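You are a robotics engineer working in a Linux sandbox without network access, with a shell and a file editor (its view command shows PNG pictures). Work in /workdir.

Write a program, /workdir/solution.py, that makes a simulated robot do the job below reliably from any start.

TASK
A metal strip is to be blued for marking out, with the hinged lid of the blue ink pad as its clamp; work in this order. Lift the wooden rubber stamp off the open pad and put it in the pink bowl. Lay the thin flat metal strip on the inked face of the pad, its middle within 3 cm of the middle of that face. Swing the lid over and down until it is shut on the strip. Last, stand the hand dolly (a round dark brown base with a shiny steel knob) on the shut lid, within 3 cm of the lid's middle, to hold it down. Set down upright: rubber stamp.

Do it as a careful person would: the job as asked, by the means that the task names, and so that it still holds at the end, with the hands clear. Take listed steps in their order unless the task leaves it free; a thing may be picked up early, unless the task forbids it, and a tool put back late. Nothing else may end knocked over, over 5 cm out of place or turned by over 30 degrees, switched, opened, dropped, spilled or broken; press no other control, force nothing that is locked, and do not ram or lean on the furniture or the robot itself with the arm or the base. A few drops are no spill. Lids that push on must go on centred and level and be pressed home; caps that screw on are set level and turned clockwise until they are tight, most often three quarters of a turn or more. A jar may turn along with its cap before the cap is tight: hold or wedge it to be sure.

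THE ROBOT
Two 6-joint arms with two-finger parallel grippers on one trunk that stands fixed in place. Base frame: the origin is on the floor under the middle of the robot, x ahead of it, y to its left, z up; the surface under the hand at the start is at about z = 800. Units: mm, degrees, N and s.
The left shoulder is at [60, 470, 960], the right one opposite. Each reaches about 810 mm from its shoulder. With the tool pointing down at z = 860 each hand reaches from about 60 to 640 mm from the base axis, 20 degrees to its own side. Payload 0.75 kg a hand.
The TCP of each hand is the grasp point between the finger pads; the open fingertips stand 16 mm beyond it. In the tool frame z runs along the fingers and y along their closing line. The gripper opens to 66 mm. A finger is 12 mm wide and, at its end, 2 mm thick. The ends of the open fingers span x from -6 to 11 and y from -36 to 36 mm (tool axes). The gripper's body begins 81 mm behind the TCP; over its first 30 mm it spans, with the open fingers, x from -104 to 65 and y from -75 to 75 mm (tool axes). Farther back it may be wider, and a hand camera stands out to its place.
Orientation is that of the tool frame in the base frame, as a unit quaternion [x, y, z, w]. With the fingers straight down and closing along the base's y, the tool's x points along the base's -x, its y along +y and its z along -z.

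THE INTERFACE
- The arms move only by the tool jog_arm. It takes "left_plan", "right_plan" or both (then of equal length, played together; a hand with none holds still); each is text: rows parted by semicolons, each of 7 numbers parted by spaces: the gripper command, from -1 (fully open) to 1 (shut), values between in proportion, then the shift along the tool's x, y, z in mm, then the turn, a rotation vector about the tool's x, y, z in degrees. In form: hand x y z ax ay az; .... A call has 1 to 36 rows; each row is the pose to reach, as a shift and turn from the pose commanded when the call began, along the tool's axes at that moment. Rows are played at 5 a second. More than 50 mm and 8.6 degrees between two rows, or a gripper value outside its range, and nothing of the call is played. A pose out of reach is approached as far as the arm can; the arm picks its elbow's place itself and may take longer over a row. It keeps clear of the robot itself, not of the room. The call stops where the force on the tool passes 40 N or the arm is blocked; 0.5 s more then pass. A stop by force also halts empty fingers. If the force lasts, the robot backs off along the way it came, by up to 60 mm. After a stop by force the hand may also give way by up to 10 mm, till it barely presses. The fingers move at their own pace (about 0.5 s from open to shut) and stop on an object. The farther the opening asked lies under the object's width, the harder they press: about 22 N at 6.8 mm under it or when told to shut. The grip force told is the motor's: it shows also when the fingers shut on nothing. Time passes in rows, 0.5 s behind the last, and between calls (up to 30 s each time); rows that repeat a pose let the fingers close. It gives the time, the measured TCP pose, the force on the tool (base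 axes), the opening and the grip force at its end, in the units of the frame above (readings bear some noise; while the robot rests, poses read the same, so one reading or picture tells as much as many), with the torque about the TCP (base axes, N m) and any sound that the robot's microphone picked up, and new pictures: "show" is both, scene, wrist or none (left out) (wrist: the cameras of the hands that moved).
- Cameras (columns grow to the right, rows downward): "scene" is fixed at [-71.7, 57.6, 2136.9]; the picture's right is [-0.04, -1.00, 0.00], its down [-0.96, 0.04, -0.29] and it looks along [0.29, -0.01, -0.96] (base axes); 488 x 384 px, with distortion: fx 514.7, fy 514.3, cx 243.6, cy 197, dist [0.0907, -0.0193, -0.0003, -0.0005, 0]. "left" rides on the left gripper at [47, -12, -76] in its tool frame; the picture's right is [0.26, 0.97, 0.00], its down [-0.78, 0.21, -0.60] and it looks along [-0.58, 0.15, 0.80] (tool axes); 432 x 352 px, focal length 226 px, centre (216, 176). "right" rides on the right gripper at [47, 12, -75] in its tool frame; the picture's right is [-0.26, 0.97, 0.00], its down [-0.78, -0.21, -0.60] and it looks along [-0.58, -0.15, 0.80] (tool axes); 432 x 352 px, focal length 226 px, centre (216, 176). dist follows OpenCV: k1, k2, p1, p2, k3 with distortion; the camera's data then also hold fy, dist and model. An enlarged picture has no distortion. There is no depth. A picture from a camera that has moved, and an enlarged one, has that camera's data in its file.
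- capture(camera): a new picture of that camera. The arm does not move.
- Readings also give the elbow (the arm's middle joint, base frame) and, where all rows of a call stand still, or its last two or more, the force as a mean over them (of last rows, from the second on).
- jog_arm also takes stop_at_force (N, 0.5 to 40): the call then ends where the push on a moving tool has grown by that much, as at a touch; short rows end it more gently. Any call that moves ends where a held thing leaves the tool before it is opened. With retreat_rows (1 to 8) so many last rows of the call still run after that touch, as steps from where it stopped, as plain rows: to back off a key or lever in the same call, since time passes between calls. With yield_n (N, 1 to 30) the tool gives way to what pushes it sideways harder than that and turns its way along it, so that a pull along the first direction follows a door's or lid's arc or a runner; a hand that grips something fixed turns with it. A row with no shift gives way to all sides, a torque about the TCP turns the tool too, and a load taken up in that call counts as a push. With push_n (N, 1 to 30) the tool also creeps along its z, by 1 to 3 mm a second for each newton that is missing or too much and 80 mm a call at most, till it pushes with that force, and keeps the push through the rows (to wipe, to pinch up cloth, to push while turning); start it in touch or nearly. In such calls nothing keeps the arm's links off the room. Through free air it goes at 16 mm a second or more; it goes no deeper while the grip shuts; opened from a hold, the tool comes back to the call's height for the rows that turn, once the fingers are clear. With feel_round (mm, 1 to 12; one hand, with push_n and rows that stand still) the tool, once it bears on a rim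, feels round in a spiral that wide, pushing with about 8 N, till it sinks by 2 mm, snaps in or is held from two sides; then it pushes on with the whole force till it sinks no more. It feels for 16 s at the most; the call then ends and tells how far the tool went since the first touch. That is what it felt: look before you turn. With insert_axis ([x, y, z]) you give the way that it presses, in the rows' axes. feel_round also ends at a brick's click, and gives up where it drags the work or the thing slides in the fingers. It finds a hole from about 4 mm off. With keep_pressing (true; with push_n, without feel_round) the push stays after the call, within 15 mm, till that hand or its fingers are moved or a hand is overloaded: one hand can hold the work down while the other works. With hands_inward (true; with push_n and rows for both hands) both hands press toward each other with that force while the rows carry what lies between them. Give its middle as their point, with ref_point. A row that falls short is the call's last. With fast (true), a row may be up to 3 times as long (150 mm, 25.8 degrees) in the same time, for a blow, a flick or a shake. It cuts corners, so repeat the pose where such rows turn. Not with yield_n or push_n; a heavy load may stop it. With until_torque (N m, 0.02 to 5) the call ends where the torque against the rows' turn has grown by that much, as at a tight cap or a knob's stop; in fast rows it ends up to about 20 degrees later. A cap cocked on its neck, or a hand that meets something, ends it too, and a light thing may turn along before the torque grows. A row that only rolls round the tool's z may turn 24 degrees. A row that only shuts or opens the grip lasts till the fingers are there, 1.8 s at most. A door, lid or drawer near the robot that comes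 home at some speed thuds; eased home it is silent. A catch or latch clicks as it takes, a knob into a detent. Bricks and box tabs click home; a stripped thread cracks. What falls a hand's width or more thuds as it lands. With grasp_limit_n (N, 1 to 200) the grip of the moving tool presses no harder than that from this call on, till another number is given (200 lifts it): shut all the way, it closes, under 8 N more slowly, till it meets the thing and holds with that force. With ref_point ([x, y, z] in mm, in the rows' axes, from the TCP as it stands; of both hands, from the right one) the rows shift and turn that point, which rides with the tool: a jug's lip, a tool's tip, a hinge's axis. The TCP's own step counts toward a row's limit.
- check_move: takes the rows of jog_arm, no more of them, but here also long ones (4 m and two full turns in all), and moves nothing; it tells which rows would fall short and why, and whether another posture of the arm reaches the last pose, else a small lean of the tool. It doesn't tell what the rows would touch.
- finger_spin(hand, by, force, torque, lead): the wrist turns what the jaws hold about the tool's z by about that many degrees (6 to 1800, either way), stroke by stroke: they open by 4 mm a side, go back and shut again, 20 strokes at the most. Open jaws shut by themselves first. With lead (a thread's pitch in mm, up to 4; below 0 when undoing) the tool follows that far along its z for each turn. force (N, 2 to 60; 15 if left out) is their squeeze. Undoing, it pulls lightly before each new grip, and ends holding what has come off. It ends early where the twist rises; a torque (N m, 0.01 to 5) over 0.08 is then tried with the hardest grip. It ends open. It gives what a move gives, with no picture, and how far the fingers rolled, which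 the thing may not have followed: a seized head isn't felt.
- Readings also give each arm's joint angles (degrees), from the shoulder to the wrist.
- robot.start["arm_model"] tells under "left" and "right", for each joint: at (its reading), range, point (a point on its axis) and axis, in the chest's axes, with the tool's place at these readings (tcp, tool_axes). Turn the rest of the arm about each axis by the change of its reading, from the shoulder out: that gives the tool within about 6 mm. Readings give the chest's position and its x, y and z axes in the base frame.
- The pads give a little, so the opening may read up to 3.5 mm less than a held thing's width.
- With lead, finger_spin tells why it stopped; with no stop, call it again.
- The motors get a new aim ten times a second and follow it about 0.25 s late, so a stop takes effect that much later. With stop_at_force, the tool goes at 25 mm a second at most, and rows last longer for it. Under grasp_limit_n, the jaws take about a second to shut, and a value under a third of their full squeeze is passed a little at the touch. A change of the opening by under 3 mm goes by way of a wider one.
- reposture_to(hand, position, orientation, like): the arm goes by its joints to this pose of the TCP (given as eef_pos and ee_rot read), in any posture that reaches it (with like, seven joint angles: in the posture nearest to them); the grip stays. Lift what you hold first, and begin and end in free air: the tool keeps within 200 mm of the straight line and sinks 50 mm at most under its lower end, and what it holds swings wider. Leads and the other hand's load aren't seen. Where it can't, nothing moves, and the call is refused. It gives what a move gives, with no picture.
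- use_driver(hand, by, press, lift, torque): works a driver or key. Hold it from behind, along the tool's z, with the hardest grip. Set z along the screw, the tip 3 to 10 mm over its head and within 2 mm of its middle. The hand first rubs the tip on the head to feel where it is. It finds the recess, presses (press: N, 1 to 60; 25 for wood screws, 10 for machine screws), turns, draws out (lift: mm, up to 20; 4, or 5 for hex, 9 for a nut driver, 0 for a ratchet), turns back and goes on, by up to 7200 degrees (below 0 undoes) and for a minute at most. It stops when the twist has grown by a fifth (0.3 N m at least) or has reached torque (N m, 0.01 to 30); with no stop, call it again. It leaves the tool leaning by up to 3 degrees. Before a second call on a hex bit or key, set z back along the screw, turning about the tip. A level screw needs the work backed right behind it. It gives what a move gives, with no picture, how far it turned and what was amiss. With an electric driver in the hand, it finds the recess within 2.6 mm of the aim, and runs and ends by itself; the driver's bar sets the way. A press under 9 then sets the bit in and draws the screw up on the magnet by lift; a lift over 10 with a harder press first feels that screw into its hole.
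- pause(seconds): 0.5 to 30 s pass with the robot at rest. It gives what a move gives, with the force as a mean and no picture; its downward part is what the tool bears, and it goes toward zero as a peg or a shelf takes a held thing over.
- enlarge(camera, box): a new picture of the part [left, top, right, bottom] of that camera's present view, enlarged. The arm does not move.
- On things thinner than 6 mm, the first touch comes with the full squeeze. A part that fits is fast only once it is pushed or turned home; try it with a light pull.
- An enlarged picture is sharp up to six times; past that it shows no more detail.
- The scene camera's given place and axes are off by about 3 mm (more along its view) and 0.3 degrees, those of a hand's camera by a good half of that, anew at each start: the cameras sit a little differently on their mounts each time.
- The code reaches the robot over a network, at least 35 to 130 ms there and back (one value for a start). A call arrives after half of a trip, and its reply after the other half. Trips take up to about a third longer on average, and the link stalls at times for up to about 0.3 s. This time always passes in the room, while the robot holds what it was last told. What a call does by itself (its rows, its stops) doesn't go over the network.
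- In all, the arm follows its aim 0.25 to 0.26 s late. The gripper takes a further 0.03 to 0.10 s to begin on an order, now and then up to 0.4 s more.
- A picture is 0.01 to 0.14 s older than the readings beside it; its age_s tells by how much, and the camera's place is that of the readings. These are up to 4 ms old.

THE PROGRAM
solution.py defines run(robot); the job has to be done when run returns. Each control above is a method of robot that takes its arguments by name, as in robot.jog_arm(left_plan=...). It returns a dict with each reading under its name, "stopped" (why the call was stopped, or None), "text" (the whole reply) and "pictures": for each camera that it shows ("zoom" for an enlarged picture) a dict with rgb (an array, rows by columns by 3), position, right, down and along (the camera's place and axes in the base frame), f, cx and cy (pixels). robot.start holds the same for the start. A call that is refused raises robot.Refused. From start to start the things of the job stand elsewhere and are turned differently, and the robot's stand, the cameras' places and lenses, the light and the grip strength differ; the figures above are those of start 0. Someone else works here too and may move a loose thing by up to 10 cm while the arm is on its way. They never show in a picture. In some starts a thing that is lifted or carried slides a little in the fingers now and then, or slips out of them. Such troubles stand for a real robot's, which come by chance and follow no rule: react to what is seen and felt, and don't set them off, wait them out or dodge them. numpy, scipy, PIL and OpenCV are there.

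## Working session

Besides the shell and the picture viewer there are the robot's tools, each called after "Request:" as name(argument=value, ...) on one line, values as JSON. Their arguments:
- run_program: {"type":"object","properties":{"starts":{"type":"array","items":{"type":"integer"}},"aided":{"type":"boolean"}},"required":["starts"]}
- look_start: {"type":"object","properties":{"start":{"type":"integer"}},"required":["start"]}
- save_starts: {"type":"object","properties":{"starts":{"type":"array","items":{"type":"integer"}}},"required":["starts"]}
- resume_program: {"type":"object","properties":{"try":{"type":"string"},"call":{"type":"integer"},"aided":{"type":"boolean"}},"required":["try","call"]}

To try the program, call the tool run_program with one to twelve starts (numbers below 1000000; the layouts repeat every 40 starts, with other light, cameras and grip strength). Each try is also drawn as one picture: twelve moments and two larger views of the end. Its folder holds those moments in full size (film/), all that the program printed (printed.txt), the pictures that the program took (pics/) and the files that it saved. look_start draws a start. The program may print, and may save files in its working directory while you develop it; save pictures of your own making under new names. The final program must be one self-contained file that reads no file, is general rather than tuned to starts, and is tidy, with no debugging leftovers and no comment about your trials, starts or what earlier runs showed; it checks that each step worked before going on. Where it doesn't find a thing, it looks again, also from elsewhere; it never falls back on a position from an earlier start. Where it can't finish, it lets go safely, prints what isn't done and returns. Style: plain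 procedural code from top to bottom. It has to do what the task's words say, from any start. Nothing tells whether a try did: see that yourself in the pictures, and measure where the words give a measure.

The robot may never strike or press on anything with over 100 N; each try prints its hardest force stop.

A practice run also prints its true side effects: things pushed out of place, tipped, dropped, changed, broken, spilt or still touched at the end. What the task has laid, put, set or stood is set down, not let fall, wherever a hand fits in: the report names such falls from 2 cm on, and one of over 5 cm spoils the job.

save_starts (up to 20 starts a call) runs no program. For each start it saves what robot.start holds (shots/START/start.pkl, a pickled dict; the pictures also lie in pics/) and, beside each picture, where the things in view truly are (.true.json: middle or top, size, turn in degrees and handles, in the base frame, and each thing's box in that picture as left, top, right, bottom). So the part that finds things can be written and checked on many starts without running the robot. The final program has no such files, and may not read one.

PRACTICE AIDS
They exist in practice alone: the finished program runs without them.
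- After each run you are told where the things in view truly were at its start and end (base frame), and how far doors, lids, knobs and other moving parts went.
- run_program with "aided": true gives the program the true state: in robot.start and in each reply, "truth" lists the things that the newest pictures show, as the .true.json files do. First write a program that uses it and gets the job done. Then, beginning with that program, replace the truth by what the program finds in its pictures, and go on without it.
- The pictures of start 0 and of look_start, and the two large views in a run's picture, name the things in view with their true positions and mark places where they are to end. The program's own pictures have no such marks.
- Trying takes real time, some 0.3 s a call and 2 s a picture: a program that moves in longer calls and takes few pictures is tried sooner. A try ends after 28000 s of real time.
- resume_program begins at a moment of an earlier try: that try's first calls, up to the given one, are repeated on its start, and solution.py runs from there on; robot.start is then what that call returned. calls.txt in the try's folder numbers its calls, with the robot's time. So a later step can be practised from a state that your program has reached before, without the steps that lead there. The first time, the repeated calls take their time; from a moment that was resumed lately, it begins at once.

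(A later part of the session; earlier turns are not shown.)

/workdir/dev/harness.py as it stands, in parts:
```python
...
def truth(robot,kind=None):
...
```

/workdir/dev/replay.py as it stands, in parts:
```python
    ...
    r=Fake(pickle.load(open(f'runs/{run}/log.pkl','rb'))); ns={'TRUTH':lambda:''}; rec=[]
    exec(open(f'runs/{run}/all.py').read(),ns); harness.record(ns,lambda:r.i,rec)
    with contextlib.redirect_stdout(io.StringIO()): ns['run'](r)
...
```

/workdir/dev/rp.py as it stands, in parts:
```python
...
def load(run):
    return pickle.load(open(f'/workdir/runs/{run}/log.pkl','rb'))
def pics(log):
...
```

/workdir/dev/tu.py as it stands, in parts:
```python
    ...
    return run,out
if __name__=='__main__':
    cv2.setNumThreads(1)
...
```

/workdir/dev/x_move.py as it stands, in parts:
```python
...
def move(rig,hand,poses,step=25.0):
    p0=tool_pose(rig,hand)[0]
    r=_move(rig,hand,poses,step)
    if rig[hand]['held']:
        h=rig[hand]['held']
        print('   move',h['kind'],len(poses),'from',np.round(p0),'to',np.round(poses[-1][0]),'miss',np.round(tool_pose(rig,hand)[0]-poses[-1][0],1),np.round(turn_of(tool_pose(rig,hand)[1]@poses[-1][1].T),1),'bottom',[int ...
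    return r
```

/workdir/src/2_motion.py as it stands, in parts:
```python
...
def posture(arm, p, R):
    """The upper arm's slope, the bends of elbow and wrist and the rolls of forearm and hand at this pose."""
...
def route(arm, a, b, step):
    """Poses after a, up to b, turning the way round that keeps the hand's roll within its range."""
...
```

Request:
run_program(starts=[244,251,247], aided=true)

```text
start 244: the program ran to its end; ended at 238 s after 181 calls; force stops 0; side effects: none; picture: runs/039_start244/film.png
truly, at the start (base frame, mm): rubber stamp middle [512.0, 50.0, 851.0], turned -90.0 degrees; pink bowl top [707.0, -167.0, 804.0], turned 111.0 degrees; aluminium offcut middle [444.0, 232.0, 801.0], turned -90.0 degrees; ink pad middle [522.0, 50.0, 806.0], turned -90.0 degrees; ink pad lid middle [583.0, 50.0, 841.0], turned to 120.6 degrees (shut 0.0, open 170.0); hand dolly middle [392.0, -214.0, 831.0], turned -29.0 degrees; wood chip middle [672.0, 220.0, 802.0], turned -90.0 degrees; pink bowl middle [707.0, -167.0, 828.0], turned 111.0 degrees
truly, at the end (base frame, mm): rubber stamp middle [709.0, -166.0, 842.0], turned -114.0 degrees; ink pad middle [511.0, 47.0, 806.0], turned -90.0 degrees; ink pad lid middle [510.0, 47.0, 817.0], turned to 0.6 degrees (shut 0.0, open 170.0); hand dolly middle [506.0, 46.0, 850.0], turned 4.0 degrees
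truly, parts that move: ink pad lid turns from 0 (shut) to 170 (open) degrees: 120.6 at the start, 0.3 to 123.2 on the way, 0.6 at the end

start 251: the program ran to its end; ended at 187 s after 141 calls; force stops 0; side effects: none; picture: runs/039_start251/film.png
truly, at the start (base frame, mm): rubber stamp middle [501.0, 50.0, 851.0], turned -90.0 degrees; pink bowl top [658.0, -169.0, 804.0], turned -116.0 degrees; aluminium offcut middle [594.0, 184.0, 801.0], turned -90.0 degrees; ink pad middle [511.0, 50.0, 806.0], turned -90.0 degrees; ink pad lid middle [572.0, 50.0, 841.0], turned to 120.6 degrees (shut 0.0, open 170.0); hand dolly middle [377.0, -184.0, 831.0], turned 25.0 degrees; wood chip middle [661.0, 220.0, 802.0], turned -90.0 degrees
truly, at the end (base frame, mm): rubber stamp middle [661.0, -168.0, 842.0], turned -113.0 degrees; pink bowl top [659.0, -169.0, 804.0], turned -116.0 degrees; ink pad middle [505.0, 51.0, 806.0], turned -90.0 degrees; ink pad lid middle [505.0, 51.0, 817.0], turned to 0.6 degrees (shut 0.0, open 170.0); hand dolly middle [502.0, 53.0, 850.0], turned 12.0 degrees; pink bowl middle [659.0, -169.0, 828.0], turned -116.0 degrees
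truly, parts that move: ink pad lid turns from 0 (shut) to 170 (open) degrees: 120.6 at the start, 0.3 to 123.5 on the way, 0.6 at the end

start 247: the program ran to its end; ended at 193 s after 146 calls; force stops 0; side effects: none; picture: runs/039_start247/film.png
truly, at the start (base frame, mm): rubber stamp middle [440.0, 62.0, 851.0], turned -90.0 degrees; pink bowl top [656.0, -114.0, 804.0], turned 23.0 degrees; aluminium offcut middle [409.0, 240.0, 801.0], turned -90.0 degrees; ink pad middle [450.0, 62.0, 806.0], turned -90.0 degrees; ink pad lid middle [511.0, 62.0, 841.0], turned to 120.6 degrees (shut 0.0, open 170.0); hand dolly middle [313.0, 55.0, 831.0], turned -180.0 degrees; pink bowl middle [656.0, -114.0, 828.0], turned 23.0 degrees; wood chip middle [600.0, 232.0, 802.0], turned -90.0 degrees
truly, at the end (base frame, mm): rubber stamp middle [657.0, -113.0, 842.0], turned -114.0 degrees; pink bowl top [656.0, -114.0, 804.0], turned 23.0 degrees; ink pad middle [452.0, 63.0, 806.0], turned -90.0 degrees; ink pad lid middle [451.0, 63.0, 817.0], turned to 0.6 degrees (shut 0.0, open 170.0); hand dolly middle [451.0, 62.0, 850.0], turned -143.0 degrees
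truly, parts that move: ink pad lid turns from 0 (shut) to 170 (open) degrees: 120.6 at the start, 0.3 to 121.9 on the way, 0.6 at the end
```

```bash
cd /workdir && for s in 244 251; do sed -n '/STEP dolly 1/,$p' runs/039_start$s/debug.txt | grep -v "scene" | cut -c1-230; echo; done; grep -h "move.*bottom \[" runs/039*/debug.txt | cut -c1-260
```

```text
STEP dolly 1 clock 189.0
pick dolly right 54.0 z [ 55.9  18.3 -80.9] 36.0 62.0 [508.3  54.3 819. ]
  locate right 384 [-0.3 -1.9 -0.6] [-1.  -2.4 -1.3] [ 2.4  1.8 -2.5]
  locate right 333 [-0.1  0.2  0.1] [-0.3 -3.5 -1.3] [ 2.3  1.8 -2.7]
  sight dolly [ 0.8  0.2 -0.2] [-0.  0. -0.] 0.81
  locate right 97 [-0.3  0.1  0.3] [ 1.1 -4.4 -0.2] [ 2.1  1.4 -3.1]
  sight dolly [-0.6 -0.1 -0.3] [0. 0. 0.] 0.57
  miss [-0.1 -1.1 -0.6]
  width 34.1 26.5
   move dolly 2 from [ 391. -209.  854.] to [ 386. -211.  872.] miss [-2.3 -3.7 -6.7] [-0.6  0.7 -0.5] bottom 
  locate right 139 [ 0.1 -0.  -0. ] [ 0.9 -4.2 -0.4] [ 2.1  1.4 -3.1]
  hold [ 1.9 -1.2  4.5] [-4.3  4.9  2.3] 0.69 34.1
   move dolly 21 from [ 383. -214.  865.] to [506.  54. 903.] miss [-1.   0.2  1.5] [-0.2 -0.   0.2] bottom [18, 18, 18, 18, 19, 19, 19, 19, 19, 19, 20, 20, 32, 32, 32, 32, 33, 33, 33, 48, 49]
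  locate right 191 [ 0.3 -0.1  0.6] [ 1.  -0.6  2.6] [ 2.4  2.4 -1.8]
  hold [ 1.6 -1.9  5.6] [-0.3  0.2 -0.6] 0.63 34.1
  sight pad [-0.9 -1.8 -0.1] [-0.   0.  -0.6] 0.3 0.0 0.02
   move dolly 2 from [505.  54. 905.] to [ 381. -483. 1090.] miss [-2.1  1.1 -5. ] [1.4 0.1 0.5] bottom 
  locate right None [0. 0. 0.] [0.2 0.9 0.9] [ 3.2 -0.1 -1.3]
  hold [ 4.  -2.6  4.7] [0.4 0.4 0.3] 0.53 34.1
   move dolly 40 from [ 379. -482. 1085.] to [505.  54. 903.] miss [-2.  -0.1 -4.5] [-0.6  0.5  0.1] bottom [229, 229, 21, 21, 21, 21, 21, 21, 21, 21, 21, 21, 21, 21, 21, 21, 21, 21, 21, 21, 21, 21, 21, 21, 21, 21, 21, 21, 21, 21,
  locate right 180 [ 0.1 -0.   0.1] [ 1.2 -0.6  2.7] [ 2.4  2.4 -1.8]
  hold [ 1.8 -1.9  5.5] [-0.2 -0.2 -0.4] 0.67 34.1
  sight pad [-0.5 -2.4 -0.3] [-0.  0. -1.] 0.46 0.0 0.55
   move dolly 2 from [503.  54. 899.] to [505.  52. 881.] miss [1.3 0.9 0.3] [ 0.2 -0.4  0.2] bottom 
   move dolly 1 from [506.  52. 881.] to [506.  52. 879.] miss [ 0.8 -0.4  0.1] [-0. -0. -0.] bottom 
   move dolly 1 from [507.  52. 879.] to [507.  52. 876.] miss [-0.2 -0.2  0.6] [0.1 0.  0.1] bottom 
   move dolly 1 from [506.  52. 877.] to [506.  52. 874.] miss [ 0.1 -0.1  1.5] [ 0.1 -0.  -0.2] bottom 
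   move dolly 1 from [507.  52. 876.] to [507.  52. 873.] miss [0.3 0.4 2.5] [ 0.2 -0.1  0.1] bottom 
  touch True [2.3 0.5 2.9] tilt 0.7
   move dolly 1 from [507.  51. 875.] to [491.  36. 931.] miss [-2.7  1.3  4.8] [ 0.3 -0.  -0.1] bottom 

STEP dolly 1 clock 136.7
pick dolly right 48.4 z [ 28.1  51.6 -80.9] 36.0 62.0 [507.9  46.6 819. ]
  locate right 382 [-1.2  0.   0.8] [ 2.1 -3.6 -0.3] [-1.3  0.3  2.9]
  locate right 305 [-0.1  0.2 -0.1] [ 1.5 -2.1  0.1] [-0.9  0.2  3.2]
  sight dolly [-0.   0.1 -0.1] [-0.  0. -0.] 0.84
  locate right 88 [ 0.2  0.3 -0.3] [1.7 0.6 1. ] [-0.1  0.   3.5]
  sight dolly [ 0.3 -0.2 -0.3] [0. 0. 0.] 0.63
  miss [ 0.1 -0.8  0.6]
  width 33.9 32.4
   move dolly 2 from [ 379. -187.  852.] to [ 376. -192.  870.] miss [-1.7 -1.9 -4.6] [-0.2  0.4 -0.1] bottom 
  locate right 140 [-0.   0.1 -0.1] [ 1.5 -0.1  0.5] [-0.2  0.1  3.4]
  hold [-0.7 -2.4  4.9] [-1.9  6.6  2. ] 0.78 33.9
   move dolly 20 from [ 374. -194.  865.] to [504.  45. 901.] miss [ 1.4 -1.4 -0.3] [-0.7  0.1 -0.5] bottom [17, 18, 18, 18, 18, 18, 19, 19, 19, 19, 19, 36, 36, 36, 36, 37, 33, 33, 48, 49]
  locate right 175 [0.1 0.4 0.2] [ 5.2 -5.4 -1.7] [-2.3 -0.4  1.8]
  hold [-0.3 -3.   4.7] [-0.  -2.5  0.9] 0.65 33.9
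  sight pad [-1.   0.2 -0.4] [-0.   0.   0.6] 0.45 0.0 1.12
   move dolly 2 from [505.  44. 901.] to [ 383. -477. 1091.] miss [ 1.2  0.1 -7.1] [1.9 0.4 0.8] bottom 
  locate right None [0. 0. 0.] [ 4.6 -3.  -1.7] [-1.8  1.7  1.9]
  hold [ 1.4 -4.3  3.7] [ 0.5 -2.1 -0.6] 0.62 33.9
   move dolly 39 from [ 385. -477. 1084.] to [504.  49. 902.] miss [-3.8 -0.9 -5.8] [-0.6  0.4  0.2] bottom [229, 229, 20, 20, 20, 20, 20, 20, 20, 20, 20, 20, 20, 20, 20, 20, 20, 20, 20, 21, 21, 21, 21, 21, 21, 21, 21, 21, 21, 21,
  locate right 178 [0.5 0.4 0.6] [11.1  2.5  6.2] [ 0.7 -2.5  2.3]
  hold [ 0.2 -3.   4.2] [-0.6  0.   0.9] 0.72 33.9
  sight pad [ 0.1  0.7 -0.2] [-0.  0. -1.] 0.61 0.0 0.0
   move dolly 2 from [500.  48. 896.] to [504.  48. 879.] miss [-0.6  1.2  0.3] [ 0.1 -0.2  0.3] bottom 
   move dolly 1 from [504.  49. 879.] to [504.  49. 877.] miss [-0.   0.2  0.1] [-0. -0. -0.] bottom 
   move dolly 1 from [504.  49. 877.] to [504.  49. 874.] miss [ 0.2 -0.4 -0.4] [-0.   0.1  0. ] bottom 
   move dolly 1 from [504.  49. 874.] to [504.  49. 871.] miss [0.2 0.2 1.6] [ 0.1 -0.1  0. ] bottom 
   move dolly 1 from [504.  49. 873.] to [504.  49. 871.] miss [0.4 0.3 2. ] [ 0.4 -0.2 -0.1] bottom 
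   move dolly 1 from [504.  49. 873.] to [504.  49. 870.] miss [0.3 0.5 2.7] [-0. -0.  0.] bottom 
  touch True [0.3 1.8 1.8] tilt 0.7
   move dolly 1 from [503.  48. 872.] to [490.  34. 928.] miss [1.4 0.1 6.1] [ 0.5 -0.3  0.2] bottom 
!! 134 right hand out of reach, approached as far as the arm can: row 11 (row 11: joint 4 at its end (1 is at the shoulder); short by 23.0 mm and 3.0 degrees)

   move stamp 21 from [503.  47. 895.] to [ 707. -162.  932.] miss [-1.7  2.2 -1. ] [0.2 0.4 0.2] bottom [30, 30, 30, 30, 29, 41, 41, 41, 21, 21, 21, 73, 73, 73, 73, 73, 73, 73, 69, 63, 64]
   move strip 31 from [394. 288. 838.] to [519.  54. 866.] miss [-0.5 -0.   0.1] [0.3 0.2 0.1] bottom [21, 21, 21, 21, 21, 21, 21, 21, 21, 21, 21, 21, 21, 21, 21, 21, 21, 21, 21, 25, 25, 25, 25, 30, 30, 30, 30, 30, 30, 48, 48]
   move dolly 21 from [ 383. -214.  865.] to [506.  54. 903.] miss [-1.   0.2  1.5] [-0.2 -0.   0.2] bottom [18, 18, 18, 18, 19, 19, 19, 19, 19, 19, 20, 20, 32, 32, 32, 32, 33, 33, 33, 48, 49]
   move dolly 40 from [ 379. -482. 1085.] to [505.  54. 903.] miss [-2.  -0.1 -4.5] [-0.6  0.5  0.1] bottom [229, 229, 21, 21, 21, 21, 21, 21, 21, 21, 21, 21, 21, 21, 21, 21, 21, 21, 21, 21, 21, 21, 21, 21, 21, 21, 21, 21, 21, 21, 21, 33, 33, 33, 33, 33, 33, 3
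   move stamp 20 from [435.  51. 895.] to [ 654. -115.  932.] miss [-0.8  0.5  0.7] [0.4 0.3 0. ] bottom [30, 30, 29, 29, 29, 29, 21, 21, 21, 21, 21, 73, 73, 73, 73, 73, 69, 69, 63, 64]
   move strip 14 from [408. 234. 836.] to [450.  53. 863.] miss [-1.1  0.4 -2.3] [ 0.2  0.1 -0.1] bottom [22, 22, 22, 22, 22, 26, 26, 30, 30, 30, 30, 30, 48, 48]
   move dolly 12 from [303.   1. 869.] to [453.  56. 899.] miss [1.8 2.  0.5] [-0.1 -0.2  0.3] bottom [20, 21, 21, 21, 33, 33, 33, 33, 33, 33, 48, 49]
   move stamp 19 from [501.  40. 899.] to [ 662. -173.  931.] miss [-1.   0.1 -2.4] [0.2 0.8 0.3] bottom [31, 31, 29, 29, 29, 29, 29, 29, 21, 21, 73, 73, 73, 73, 73, 69, 69, 63, 64]
   move strip 13 from [597. 187. 841.] to [510.  47. 868.] miss [-0.8  1.1 -2.4] [ 0.2 -0.2 -0.1] bottom [21, 21, 21, 21, 49, 49, 49, 33, 29, 29, 29, 47, 48]
   move dolly 20 from [ 374. -194.  865.] to [504.  45. 901.] miss [ 1.4 -1.4 -0.3] [-0.7  0.1 -0.5] bottom [17, 18, 18, 18, 18, 18, 19, 19, 19, 19, 19, 36, 36, 36, 36, 37, 33, 33, 48, 49]
   move dolly 39 from [ 385. -477. 1084.] to [504.  49. 902.] miss [-3.8 -0.9 -5.8] [-0.6  0.4  0.2] bottom [229, 229, 20, 20, 20, 20, 20, 20, 20, 20, 20, 20, 20, 20, 20, 20, 20, 20, 20, 21, 21, 21, 21, 21, 21, 21, 21, 21, 21, 21, 33, 33, 33, 33, 33, 33, 33, 4
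```

```bash
cd /workdir && python - <<'E'
import pickle,glob,numpy as np
log=pickle.load(open('runs/039_start251/log.pkl','rb'))
for i in range(120,141):
    n,k,o=log[i]
    if n=='jog_arm':
        p=k.get('right_plan') or k.get('left_plan')
        print(i,len(p.split(';')),'rows',round(o['clock']-log[i-1][2]['clock'],1) if 'clock' in log[i-1][2] else '',o['clock'],o['stopped'],o['right_eef_pos'], [l for l in o['text'].split('\n') if 'reach' in l])
E
grep -l "out of reach" runs/0[23]*/debug.txt | wc -l; ls runs/0[23]*/debug.txt | wc -l; grep -h "out of reach" runs/0[23]*/debug.txt | sed 's/.*can: //' | cut -c1-140 | head -50
```

```text
122 30 rows  169.3 None [441.3, -223.8, 871.6] []
123 20 rows 4.6 173.9 None [489.4, 45.7, 890.2] []
125 3 rows  175.5 None [492.6, 46.1, 873.1] []
126 1 rows 0.8 176.3 None [492.6, 46.3, 870.7] []
127 1 rows 0.8 177.1 None [492.8, 45.9, 867.8] []
128 1 rows 0.7 177.8 None [493.0, 46.1, 866.9] []
129 1 rows 0.8 178.6 None [493.4, 46.4, 866.4] []
130 1 rows 0.7 179.3 None [493.7, 46.9, 866.6] []
131 1 rows 0.8 180.1 None [493.5, 46.7, 866.5] []
132 5 rows 1.9 182.0 None [492.5, 45.3, 865.4] []
133 5 rows 1.6 183.6 None [480.0, 31.8, 928.1] []
134 17 rows 2.8 186.4 None [330.3, -262.7, 1002.3] ['right hand out of reach, approached as far as the arm can: row 11 (row 11: joint 4 at its end (1 is at the shoulder); short by 23.0 mm and 3.0 degrees)']
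5
79
row 12 (row 12: the arm can't take that pose from this posture; short by 15.0 mm and 1.0 degrees)
row 1 (row 1: joint 2 at its end (1 is at the shoulder); short by 7.0 mm and 1.0 degrees)
row 1 (row 1: joint 2 at its end (1 is at the shoulder); short by 5.0 mm and 0.0 degrees)
row 1 (row 1: joint 2 at its end (1 is at the shoulder); short by 27.0 mm and 2.0 degrees)
row 6 (row 6: the arm would meet the robot's body; short by 9.0 mm and 0.0 degrees)
row 3 (row 3: the arm would meet the robot's body; short by 4.0 mm and 0.0 degrees)
row 1 (row 1: the arm would meet the robot's body; short by 4.0 mm and 1.0 degrees)
row 1 (row 1: the arm would meet the robot's body; short by 4.0 mm and 0.0 degrees)
row 1 (row 1: the arm would meet the robot's body; short by 3.0 mm and 0.0 degrees)
row 1 (row 1: the arm is stretched; short by 5.0 mm and 0.0 degrees)
row 11 (row 11: joint 4 at its end (1 is at the shoulder); short by 23.0 mm and 3.0 degrees)Traceback (most recent call last):
  File "<stdin>", line 4, in <module>
IndexError: list index out of range
```

```bash
cd /workdir && cat > solution.py <<'E'
def run(robot):
    print(robot.start["text"])
E
```

```text
(no output)
```

Request:
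resume_program(try="038_start244", call=136)

```text
start 244: the program ran to its end; ended at 167 s after 0 calls; force stops 0; side effects: dolly is still touched; dolly does not stay where it was left; picture: runs/040_start244/film.png
truly, at the start (base frame, mm): rubber stamp middle [512.0, 50.0, 851.0], turned -90.0 degrees; pink bowl top [707.0, -167.0, 804.0], turned 111.0 degrees; aluminium offcut middle [444.0, 232.0, 801.0], turned -90.0 degrees; ink pad middle [522.0, 50.0, 806.0], turned -90.0 degrees; ink pad lid middle [583.0, 50.0, 841.0], turned to 120.6 degrees (shut 0.0, open 170.0); hand dolly middle [392.0, -214.0, 831.0], turned -29.0 degrees; wood chip middle [672.0, 220.0, 802.0], turned -90.0 degrees; pink bowl middle [707.0, -167.0, 828.0], turned 111.0 degrees
truly, at the end (base frame, mm): rubber stamp middle [709.0, -167.0, 842.0], turned -117.0 degrees; pink bowl top [708.0, -166.0, 804.0], turned 111.0 degrees; aluminium offcut middle [518.0, 48.0, 814.0], turned -63.0 degrees; ink pad middle [518.0, 51.0, 806.0], turned -90.0 degrees; ink pad lid middle [517.0, 51.0, 817.0], turned to 1.3 degrees (shut 0.0, open 170.0); hand dolly middle [396.0, -458.0, 890.0], turned -44.0 degrees; large loaf tin set middle [695.0, -500.0, 855.0], turned -90.0 degrees; pink bowl middle [708.0, -166.0, 828.0], turned 111.0 degrees
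truly, parts that move: ink pad lid turns from 0 (shut) to 170 (open) degrees: 120.6 at the start, 1.2 to 121.6 on the way, 1.3 at the end
clock: 167.0
left_eef_pos: [248.0, 461.5, 1036.5]
left_ee_rot: [0.008, 1.0, -0.018, 0.004]
left_wrist_force: [3.9, 0.0, 0.1]
left_moment: [-0.02, -0.08, 0.03]
left_width: 65.8
left_gripper_force: 0.1
left_joint angles: [0.4, -33.0, 0.0, 124.5, 2.1, 88.0, -0.7]
left_elbow: [-53.3, 471.0, 1244.1]
right_eef_pos: [395.9, -450.9, 911.7]
right_ee_rot: [-0.055, 0.922, -0.021, 0.383]
right_wrist_force: [2.0, -3.5, -0.5]
right_moment: [0.37, 0.03, 0.32]
right_width: 34.1
right_gripper_force: 25.5
right_joint angles: [5.4, -14.2, 0.0, 149.4, -90.3, 3.6, 87.3]
right_elbow: [43.9, -471.9, 1264.9]
right hand out of reach, approached as far as the arm can: row 12 (row 12: the arm can't take that pose from this posture; short by 16.0 mm and 0.0 degrees)
right joints allow a turn about the tool's z of: [90.0, -280.0]
chest position: [-0.2, -0.1, 959.9]
chest axes: [[1.0, 0.0, 0.0], [0.0, 1.0, 0.0], [0.0, 0.0, 1.0]]
```

```bash
cd /workdir && cat > dev/audit.py <<'E'
import sys,pickle,contextlib,io,inspect,numpy as np; sys.path.insert(0,'dev'); import harness
from multiprocessing import Pool
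class Fake:
    Refused=KeyError
    def __init__(s,log): s.log=log; s.i=0; s.start=log[0][2]
    def __getattr__(s,n):
        def g(**k):
            s.i+=1; assert s.log[s.i][0]==n,(s.i,n); return s.log[s.i][2]
        return g
def one(run):
    r=Fake(pickle.load(open(f'{run}/log.pkl','rb'))); ns={'TRUTH':lambda k=None:harness.truth(r,k)}; out=[]
    exec(open(f'{run}/all.py').read(),ns); mv=ns['move']
    def move(rig,hand,poses,step=25.0):
        st=[f.function for f in inspect.stack()[1:4]]
        out.append(dict(run=run,i=r.i,by=st,hand=hand,start=ns['tool_pose'](rig,hand),poses=list(poses),held=rig[hand]['held'],arm={k:v for k,v in rig[hand].items()},things=dict(rig['things'])))
        x=mv(rig,hand,poses,step); out[-1]['end']=ns['tool_pose'](rig,hand); return x
    ns['move']=move
    try:
        with contextlib.redirect_stdout(io.StringIO()): ns['run'](r)
    except Exception as e: print(run,'replay ended',repr(e)[:60])
    return out
if __name__=='__main__':
    with Pool(8) as p: res=sum(p.map(one,sys.argv[1:]),[])
    pickle.dump(res,open('dev/moves.pkl','wb')); print(len(res))
E
nproc; time OMP_NUM_THREADS=1 python dev/audit.py runs/02[678]_* runs/030_* runs/039_*
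```

```text
2
runs/039_start251 replay ended AssertionError((70, 'capture'))
runs/039_start244 replay ended AssertionError((112, 'capture'))
runs/039_start247 replay ended AssertionError((66, 'capture'))
1806
real	5m50.200s
user	10m59.978s
sys	0m23.016s
```

```bash
cd /workdir && cat > dev/audit2.py <<'E'
exec(open('dev/rp.py').read())
M=pickle.load(open('dev/moves.pkl','rb'))
import collections
S=collections.defaultdict(list)
for m in M:
    path=[m['start']]
    for q in m['poses']: path+=route(m['arm'],path[-1],q,15)
    P=np.array([posture(m['arm'],*q) for q in path])
    # joint-space check
    key='/'.join(m['by'][:2]) if m['by'][0]=='settle' else m['by'][0]
    S[key].append((P[:,0].min(),P[:,1].min(),P[:,1].max(),P[:,2].min(),P[:,2].max(),np.abs(P[:,3]).max(),np.abs(P[:,4]).max(),np.linalg.norm(m['end'][0]-m['poses'][-1][0]),m['run'][5:],m['i']))
for k,v in S.items():
    a=np.array([x[:8] for x in v])
    print(f'{k:22s}',len(v),'slope',a[:,0].min().round(),'elbow',a[:,1].min().round(),a[:,2].max().round(),'wrist',np.sort(a[:,3])[:4],a[:,4].max().round(),'fore',np.sort(a[:,5])[-3:],'hand',a[:,6].max().round(),'miss',np.sort(a[:,7])[-3:])
print(M[0]['arm']['range'],M[0]['arm']['links'])
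E
python dev/audit2.py
```

```text
park                   187 slope 25.0 elbow 22.0 126.0 wrist [22.5 22.7 23.4 24.2] 110.0 fore [43.7 47.8 54.1] hand 93.0 miss [6.8 6.8 7.7]
approach               129 slope 34.0 elbow 36.0 120.0 wrist [34.4 34.5 35.7 35.8] 92.0 fore [28.1 30.8 30.9] hand 125.0 miss [12.4 12.6 12.8]
settle/approach        131 slope 29.0 elbow 27.0 125.0 wrist [19.5 22.7 23.7 25.5] 97.0 fore [46.  52.5 59.8] hand 127.0 miss [4.9 6.  6.8]
settle/pick            180 slope 20.0 elbow 32.0 131.0 wrist [15.8 16.1 17.2 17.5] 91.0 fore [64.4 64.4 66.5] hand 129.0 miss [5.5 6.  6.8]
lift_off               77 slope 20.0 elbow 32.0 130.0 wrist [15.5 15.8 17.7 18.8] 81.0 fore [53.2 61.6 66.7] hand 129.0 miss [6.4 6.8 7. ]
carry_to               78 slope 21.0 elbow 26.0 140.0 wrist [ 3.4 14.3 16.5 16.5] 92.0 fore [ 56.5  59.2 172.1] hand 170.0 miss [ 6.1 17.1 54.5]
settle/set_down        91 slope 18.0 elbow 22.0 87.0 wrist [20.2 24.  24.9 24.9] 92.0 fore [51.1 51.1 51.7] hand 67.0 miss [ 6.3  6.5 21.4]
touch_down             562 slope 17.0 elbow 30.0 131.0 wrist [18.4 18.5 18.8 18.8] 84.0 fore [55.4 55.9 56.5] hand 129.0 miss [3.3 3.6 4. ]
let_go                 85 slope 17.0 elbow 24.0 131.0 wrist [19.1 22.2 24.  25.3] 95.0 fore [47.  55.5 55.8] hand 79.0 miss [ 9.   9.5 15.2]
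settle/swing_lid       190 slope 17.0 elbow 24.0 63.0 wrist [34.6 35.2 35.3 35.8] 97.0 fore [35.3 35.4 35.4] hand 96.0 miss [6.9 6.9 7.4]
swing_lid              88 slope 17.0 elbow 27.0 78.0 wrist [18.4 19.6 19.7 19.7] 86.0 fore [38.9 39.  41.1] hand 93.0 miss [4.3 4.4 5.4]
other_views            8 slope 50.0 elbow 45.0 113.0 wrist [83.5 83.5 83.5 83.9] 96.0 fore [0.7 0.8 0.8] hand 60.0 miss [4.2 4.6 6.3]
[[-175.  175.]
 [-104.   70.]
 [   2.  178.]
 [-175.  175.]
 [-105.  126.]
 [-175.  175.]] [305.8 299.9 199.7]
```

```bash
cd /workdir && python - <<'E'
L=[l.split() for l in open('runs/038_start247/calls.txt')]
t=0
print(' '.join(f"{l[0]}:{l[3][:3]}{float(l[1])-float(p[1]):.1f}" for p,l in zip([['0','0']]+L,L)))
E
grep -h "sight pad" runs/02[678]_*/debug.txt runs/030*/debug.txt | awk '$(NF-1)==0.0 || $(NF-1)<3 {print $(NF-2)}' | sort -n | tr '\n' ' '; echo; grep -h "sight bowl" runs/02[678]_*/debug.txt runs/030*/debug.txt | awk '{print $NF}' | sort -n | tr '\n' ' '
```

```text
1:jog2.8 2:jog3.0 3:cap0.1 4:enl0.9 5:enl0.3 6:enl0.6 7:enl0.3 8:jog5.0 9:cap0.1 10:jog1.4 11:cap0.1 12:jog2.5 13:jog0.8 14:cap0.1 15:jog2.1 16:jog1.4 17:cap0.1 18:jog5.5 19:cap0.1 20:jog2.3 21:jog0.8 22:jog0.8 23:jog0.8 24:jog0.7 25:jog0.8 26:jog0.8 27:jog2.0 28:jog1.6 29:jog3.9 30:cap0.1 31:enl0.4 32:enl0.2 33:enl0.5 34:enl0.3 35:jog4.6 36:cap0.1 37:jog2.0 38:cap0.0 39:jog2.6 40:cap0.1 41:jog1.1 42:jog0.8 43:jog0.8 44:jog0.8 45:jog0.8 46:jog0.8 47:jog0.8 48:jog2.3 49:jog1.4 50:cap0.0 51:jog4.0 52:cap0.1 53:jog1.6 54:jog0.8 55:jog0.8 56:jog0.8 57:jog0.8 58:jog0.8 59:jog2.5 60:jog1.6 61:jog4.0 62:cap0.1 63:enl0.4 64:enl0.2 65:enl0.7 66:jog4.8 67:cap0.1 68:jog1.2 69:cap0.0 70:jog2.9 71:cap0.1 72:jog2.3 73:jog0.8 74:jog0.8 75:jog0.8 76:jog0.8 77:jog5.6 78:jog1.6 79:jog4.6 80:cap0.1 81:enl0.4 82:enl0.2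 83:enl0.8 84:jog4.1 85:cap0.1 86:jog1.2 87:cap0.1 88:jog2.0 89:jog2.4 90:cap0.0 91:jog1.7 92:jog0.8 93:jog0.8 94:jog6.6 95:jog0.8 96:jog0.8 97:jog0.8 98:jog0.8 99:jog1.6 100:jog1.4 101:cap0.1 102:jog4.4 103:cap0.0 104:enl0.4 105:enl0.3 106:enl0.5 107:jog3.7 108:cap0.1 109:jog1.5 110:cap0.1 111:jog2.7 112:jog0.8 113:cap0.1 114:jog1.9 115:jog1.8 116:jog3.4 117:cap0.1 118:enl0.4 119:enl0.2 120:enl0.5 121:jog4.8 122:cap0.1 123:jog1.5 124:cap0.2 125:jog2.9 126:jog0.8 127:cap0.1 128:jog2.1 129:jog1.4 130:cap0.1 131:jog3.8 132:cap0.1 133:jog4.2 134:cap0.1 135:enl0.3 136:enl0.3 137:cap0.3 138:jog7.0 139:jog2.8 140:cap0.1 141:jog1.8 142:jog0.8 143:jog0.8 144:jog0.8 145:jog0.8 146:jog0.8 147:jog2.0 148:jog1.5 149:jog3.6 150:cap0.1 151:enl0.4 152:enl0.3
0.61 0.77 0.78 0.81 0.81 0.81 0.83 0.86 0.87 0.89 0.91 0.93 0.93 0.93 0.94 0.94 0.94 0.94 0.94 0.95 0.95 0.95 0.95 0.95 0.95 0.95 0.96 0.96 0.97 0.97 0.97 0.97 
0.74 0.75 0.78 0.78 0.79 0.8 0.8 0.8 0.8 0.8 0.8 0.8 0.8 0.8 0.81 0.81 0.81 0.81 0.81 0.81 0.81 0.81 0.85 
```

Request:
resume_program(try="038_start247", call=47)

```text
start 247: the program ran to its end; ended at 58 s after 0 calls; force stops 0; side effects: none; picture: runs/041_start247/film.png
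truly, at the start (base frame, mm): rubber stamp middle [440.0, 62.0, 851.0], turned -90.0 degrees; pink bowl top [656.0, -114.0, 804.0], turned 23.0 degrees; aluminium offcut middle [409.0, 240.0, 801.0], turned -90.0 degrees; ink pad middle [450.0, 62.0, 806.0], turned -90.0 degrees; ink pad lid middle [511.0, 62.0, 841.0], turned to 120.6 degrees (shut 0.0, open 170.0); hand dolly middle [313.0, 55.0, 831.0], turned -180.0 degrees; pink bowl middle [656.0, -114.0, 828.0], turned 23.0 degrees; wood chip middle [600.0, 232.0, 802.0], turned -90.0 degrees
truly, at the end (base frame, mm): rubber stamp middle [657.0, -114.0, 842.0], turned -114.0 degrees; pink bowl top [657.0, -113.0, 804.0], turned 23.0 degrees; aluminium offcut middle [409.0, 240.0, 801.0], turned -90.0 degrees; ink pad middle [450.0, 62.0, 806.0], turned -90.0 degrees; ink pad lid middle [511.0, 62.0, 840.0], turned to 120.9 degrees (shut 0.0, open 170.0); hand dolly middle [313.0, 55.0, 831.0], turned -180.0 degrees; wood chip middle [600.0, 232.0, 802.0], turned -90.0 degrees; pink bowl middle [657.0, -113.0, 828.0], turned 23.0 degrees
truly, parts that move: ink pad lid turns from 0 (shut) to 170 (open) degrees: 120.6 at the start, 120.6 to 120.9 on the way, 120.9 at the end
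clock: 58.5
left_eef_pos: [408.4, 247.3, 816.3]
left_ee_rot: [0.695, 0.718, -0.022, -0.016]
left_wrist_force: [-3.8, 1.9, 6.8]
left_moment: [-0.12, -0.64, -0.07]
left_width: 41.6
left_gripper_force: 0.0
left_joint angles: [31.6, 26.4, 0.0, 102.1, 2.5, 53.9, -58.2]
left_elbow: [218.9, 371.9, 1202.0]
right_eef_pos: [245.7, -465.0, 1040.4]
right_ee_rot: [-0.002, 1.0, 0.008, -0.028]
right_wrist_force: [6.0, -0.7, 0.7]
right_moment: [0.04, -0.13, -0.01]
right_width: 65.9
right_gripper_force: 0.0
right_joint angles: [0.6, -30.9, 0.0, 122.5, 0.9, 91.7, 0.3]
right_elbow: [-43.1, -471.0, 1248.0]
left joints allow a turn about the tool's z of: [110.0, -230.0]
chest position: [-0.2, -0.0, 959.9]
chest axes: [[1.0, 0.0, 0.0002], [0.0, 1.0, 0.0001], [-0.0002, -0.0001, 1.0]]
```

```bash
cd /workdir && ls runs/038_start247/pics/*.png | xargs -n1 basename | awk -F_ '$1>=105' | tr '\n' ' '
```

```text
107_left.png 120_left.png 123_scene.png 124_zoom.png 125_zoom.png 126_zoom.png 128_left.png 130_left.png 134_left.png 139_scene.png 140_zoom.png 141_zoom.png 142_zoom.png 144_left.png 146_left.png 150_left.png 153_left.png 155_left.png 158_scene.png 159_zoom.png 160_zoom.png 161_left.png 165_left.png 176_scene.png 177_zoom.png 178_zoom.png 
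```

```bash
cd /workdir && cat > solution.py <<'E'
def run(robot):
    print([l for l in robot.start["text"].split("\n") if "stop" in l or "force" in l or "width" in l])
E
python - <<'E'
import cv2,numpy as np
ims=[]
for n in ['128_left','130_left','134_left','139_scene','146_left','150_left','155_left','165_left']:
    im=cv2.imread(f'/workdir/runs/038_start247/pics/{n}.png'); im=cv2.resize(im,(380,310)); im=(255*(im/255.)**0.8).astype(np.uint8)
    cv2.putText(im,n,(5,20),0,0.6,(0,255,0),2); ims.append(im)
cv2.imwrite('/workdir/dev/a.png',np.vstack([np.hstack(ims[:4]),np.hstack(ims[4:])]))
E
```

```text
(no output)
```

Request:
resume_program(try="038_start247", call=59)

```text
start 247: the program ran to its end; ended at 74 s after 0 calls; force stops 0; side effects: ink pad is still touched; picture: runs/042_start247/film.png
truly, at the start (base frame, mm): rubber stamp middle [440.0, 62.0, 851.0], turned -90.0 degrees; pink bowl top [656.0, -114.0, 804.0], turned 23.0 degrees; aluminium offcut middle [409.0, 240.0, 801.0], turned -90.0 degrees; ink pad middle [450.0, 62.0, 806.0], turned -90.0 degrees; ink pad lid middle [511.0, 62.0, 841.0], turned to 120.6 degrees (shut 0.0, open 170.0); hand dolly middle [313.0, 55.0, 831.0], turned -180.0 degrees; pink bowl middle [656.0, -114.0, 828.0], turned 23.0 degrees; wood chip middle [600.0, 232.0, 802.0], turned -90.0 degrees
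truly, at the end (base frame, mm): rubber stamp middle [657.0, -114.0, 842.0], turned -114.0 degrees; pink bowl top [657.0, -113.0, 804.0], turned 23.0 degrees; aluminium offcut middle [448.0, 60.0, 814.0], turned -67.0 degrees; ink pad middle [446.0, 61.0, 806.0], turned -90.0 degrees; ink pad lid middle [508.0, 61.0, 840.0], turned to 122.3 degrees (shut 0.0, open 170.0); wood chip middle [600.0, 232.0, 802.0], turned -90.0 degrees; pink bowl middle [657.0, -113.0, 828.0], turned 23.0 degrees
truly, parts that move: ink pad lid turns from 0 (shut) to 170 (open) degrees: 120.6 at the start, 120.6 to 122.3 on the way, 122.3 at the end
['left_wrist_force: [-4.9, 5.2, 6.1]', 'left_mean force: [-5.83, 6.35, 5.51]', 'left_width: 21.9', 'left_gripper_force: 0.0', 'right_wrist_force: [2.9, -0.5, -1.1]', 'right_mean force: [3.63, -0.21, -0.33]', 'right_width: 65.9', 'right_gripper_force: 0.0']
```

View /workdir/dev/a.png

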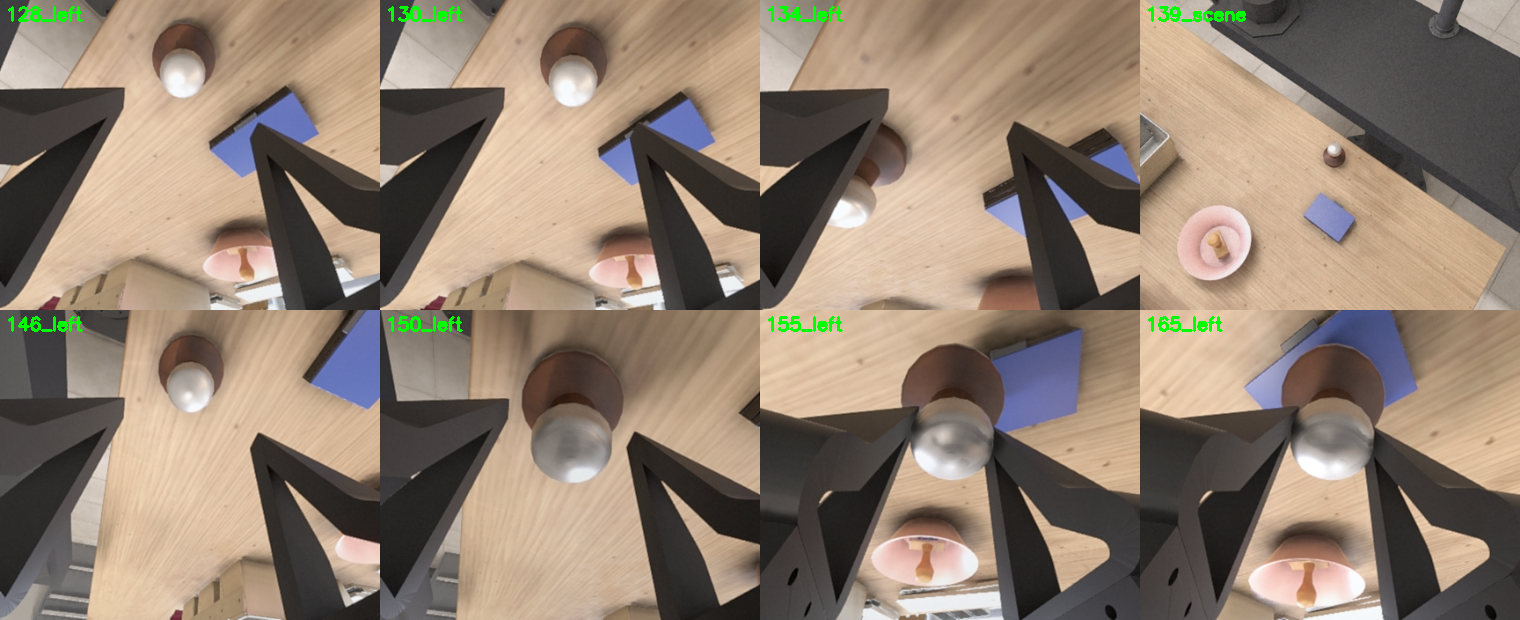

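```bash
cd /workdir && cat > solution.py <<'E'
def run(robot):
    print(robot.start["text"])
E
```

```text
(no output)
```

Request:
resume_program(try="038_start247", call=131)

```text
start 247: the program ran to its end; ended at 176 s after 0 calls; force stops 1, the hardest at 40 N; side effects: dolly is still touched; picture: runs/043_start247/film.png
truly, at the start (base frame, mm): rubber stamp middle [440.0, 62.0, 851.0], turned -90.0 degrees; pink bowl top [656.0, -114.0, 804.0], turned 23.0 degrees; aluminium offcut middle [409.0, 240.0, 801.0], turned -90.0 degrees; ink pad middle [450.0, 62.0, 806.0], turned -90.0 degrees; ink pad lid middle [511.0, 62.0, 841.0], turned to 120.6 degrees (shut 0.0, open 170.0); hand dolly middle [313.0, 55.0, 831.0], turned -180.0 degrees; pink bowl middle [656.0, -114.0, 828.0], turned 23.0 degrees; wood chip middle [600.0, 232.0, 802.0], turned -90.0 degrees
truly, at the end (base frame, mm): rubber stamp middle [657.0, -114.0, 842.0], turned -114.0 degrees; pink bowl top [657.0, -113.0, 804.0], turned 23.0 degrees; aluminium offcut middle [446.0, 60.0, 814.0], turned -67.0 degrees; ink pad middle [444.0, 61.0, 806.0], turned -90.0 degrees; ink pad lid middle [444.0, 61.0, 817.0], turned to 1.2 degrees (shut 0.0, open 170.0); hand dolly middle [409.0, 13.0, 908.0], turned -129.0 degrees; pink bowl middle [657.0, -113.0, 828.0], turned 23.0 degrees; wood chip middle [600.0, 232.0, 802.0], turned -90.0 degrees
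truly, parts that move: ink pad lid turns from 0 (shut) to 170 (open) degrees: 120.6 at the start, 1.2 to 122.8 on the way, 1.2 at the end
clock: 176.1
left_eef_pos: [412.6, 20.1, 928.2]
left_ee_rot: [0.286, 0.958, -0.016, -0.008]
left_wrist_force: [-23.0, 28.2, -8.4]
left_moment: [-0.19, -0.3, 0.03]
left_width: 34.3
left_gripper_force: 26.8
left_joint angles: [51.2, 51.7, 0.0, 32.8, 2.0, 95.4, 18.0]
left_elbow: [230.9, 257.9, 1099.0]
right_eef_pos: [244.6, -465.1, 1042.0]
right_ee_rot: [-0.002, 1.0, 0.007, -0.024]
right_wrist_force: [0.9, -0.2, 0.6]
right_moment: [-0.02, -0.02, -0.02]
right_width: 65.9
right_gripper_force: 0.0
right_joint angles: [0.6, -31.5, 0.0, 122.5, 0.8, 91.8, 0.3]
right_elbow: [-46.1, -471.0, 1247.0]
left joints allow a turn about the tool's z of: [190.0, -150.0]
chest position: [-0.0, 0.1, 959.9]
chest axes: [[1.0, 0.0, 0.0], [0.0, 1.0, 0.0], [0.0, 0.0, 1.0]]
stops so far: 1, the hardest at 40 N
stopped in row 14 (left hand): the force on the tool passed its limit at 40 N (the readings are from after the stop); the commanded pose is now the measured one
```

```bash
cd /workdir && python - <<'E'
import pickle,glob,numpy as np
for s in (251,244):
    log=pickle.load(open(f'runs/039_start{s}/log.pkl','rb'))
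    J=[(i,o['right_joint angles'],len(k.get('right_plan','').split(';'))) for i,(n,k,o) in enumerate(log) if n=='jog_arm' and 'right_plan' in k][-15:]
    for j in J[:4]+J[-2:]: print(s,j)
E
cat dev/ed.py; cp -r src dev/src_v5
```

```text
251 (113, [34.9, 8.7, 0.0, 128.7, 56.9, 16.5, -74.8], 4)
251 (115, [50.8, 45.3, 0.0, 60.3, -6.5, 31.4, 7.6], 22)
251 (117, [-1.3, -33.6, 0.0, 125.8, 1.1, 44.6, -0.5], 19)
251 (122, [38.7, 12.5, 0.0, 123.1, 116.2, -15.1, -104.7], 30)
251 (133, [51.2, 41.0, 0.0, 60.3, 174.4, -42.4, -173.8], 5)
251 (134, [39.9, -11.5, 0.0, 115.2, 175.4, -61.9, -156.0], 17)
244 (153, [46.3, 11.7, 0.0, 127.8, -67.3, 17.5, 84.9], 5)
244 (154, [46.8, 8.7, 0.0, 128.7, -59.6, 19.3, 77.6], 4)
244 (156, [51.6, 48.4, 0.0, 53.8, -10.6, 37.3, 3.1], 22)
244 (158, [0.2, -32.7, 0.0, 124.8, -5.4, 47.0, -2.1], 20)
244 (173, [51.9, 40.3, 0.0, 63.1, -11.5, 35.4, 4.5], 5)
244 (174, [0.9, -32.1, 0.0, 123.6, -1.4, 88.0, -1.3], 17)
class Ed:
    def __init__(s,p): s.p='/workdir/src/'+p; s.s=open(s.p).read()
    def rep(s,a,b):
        assert s.s.count(a)>=1,a
        s.s=s.s.replace(a,b); s.save()
    def span(s,a,b,new):
        i=s.s.index(a); j=s.s.index(b,i) if b else len(s.s); s.s=s.s[:i]+new+s.s[j:]; s.save()
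    def save(s): open(s.p,'w').write(s.s)
V,M,J=Ed('1_vision.py'),Ed('2_motion.py'),Ed('3_job.py')
```

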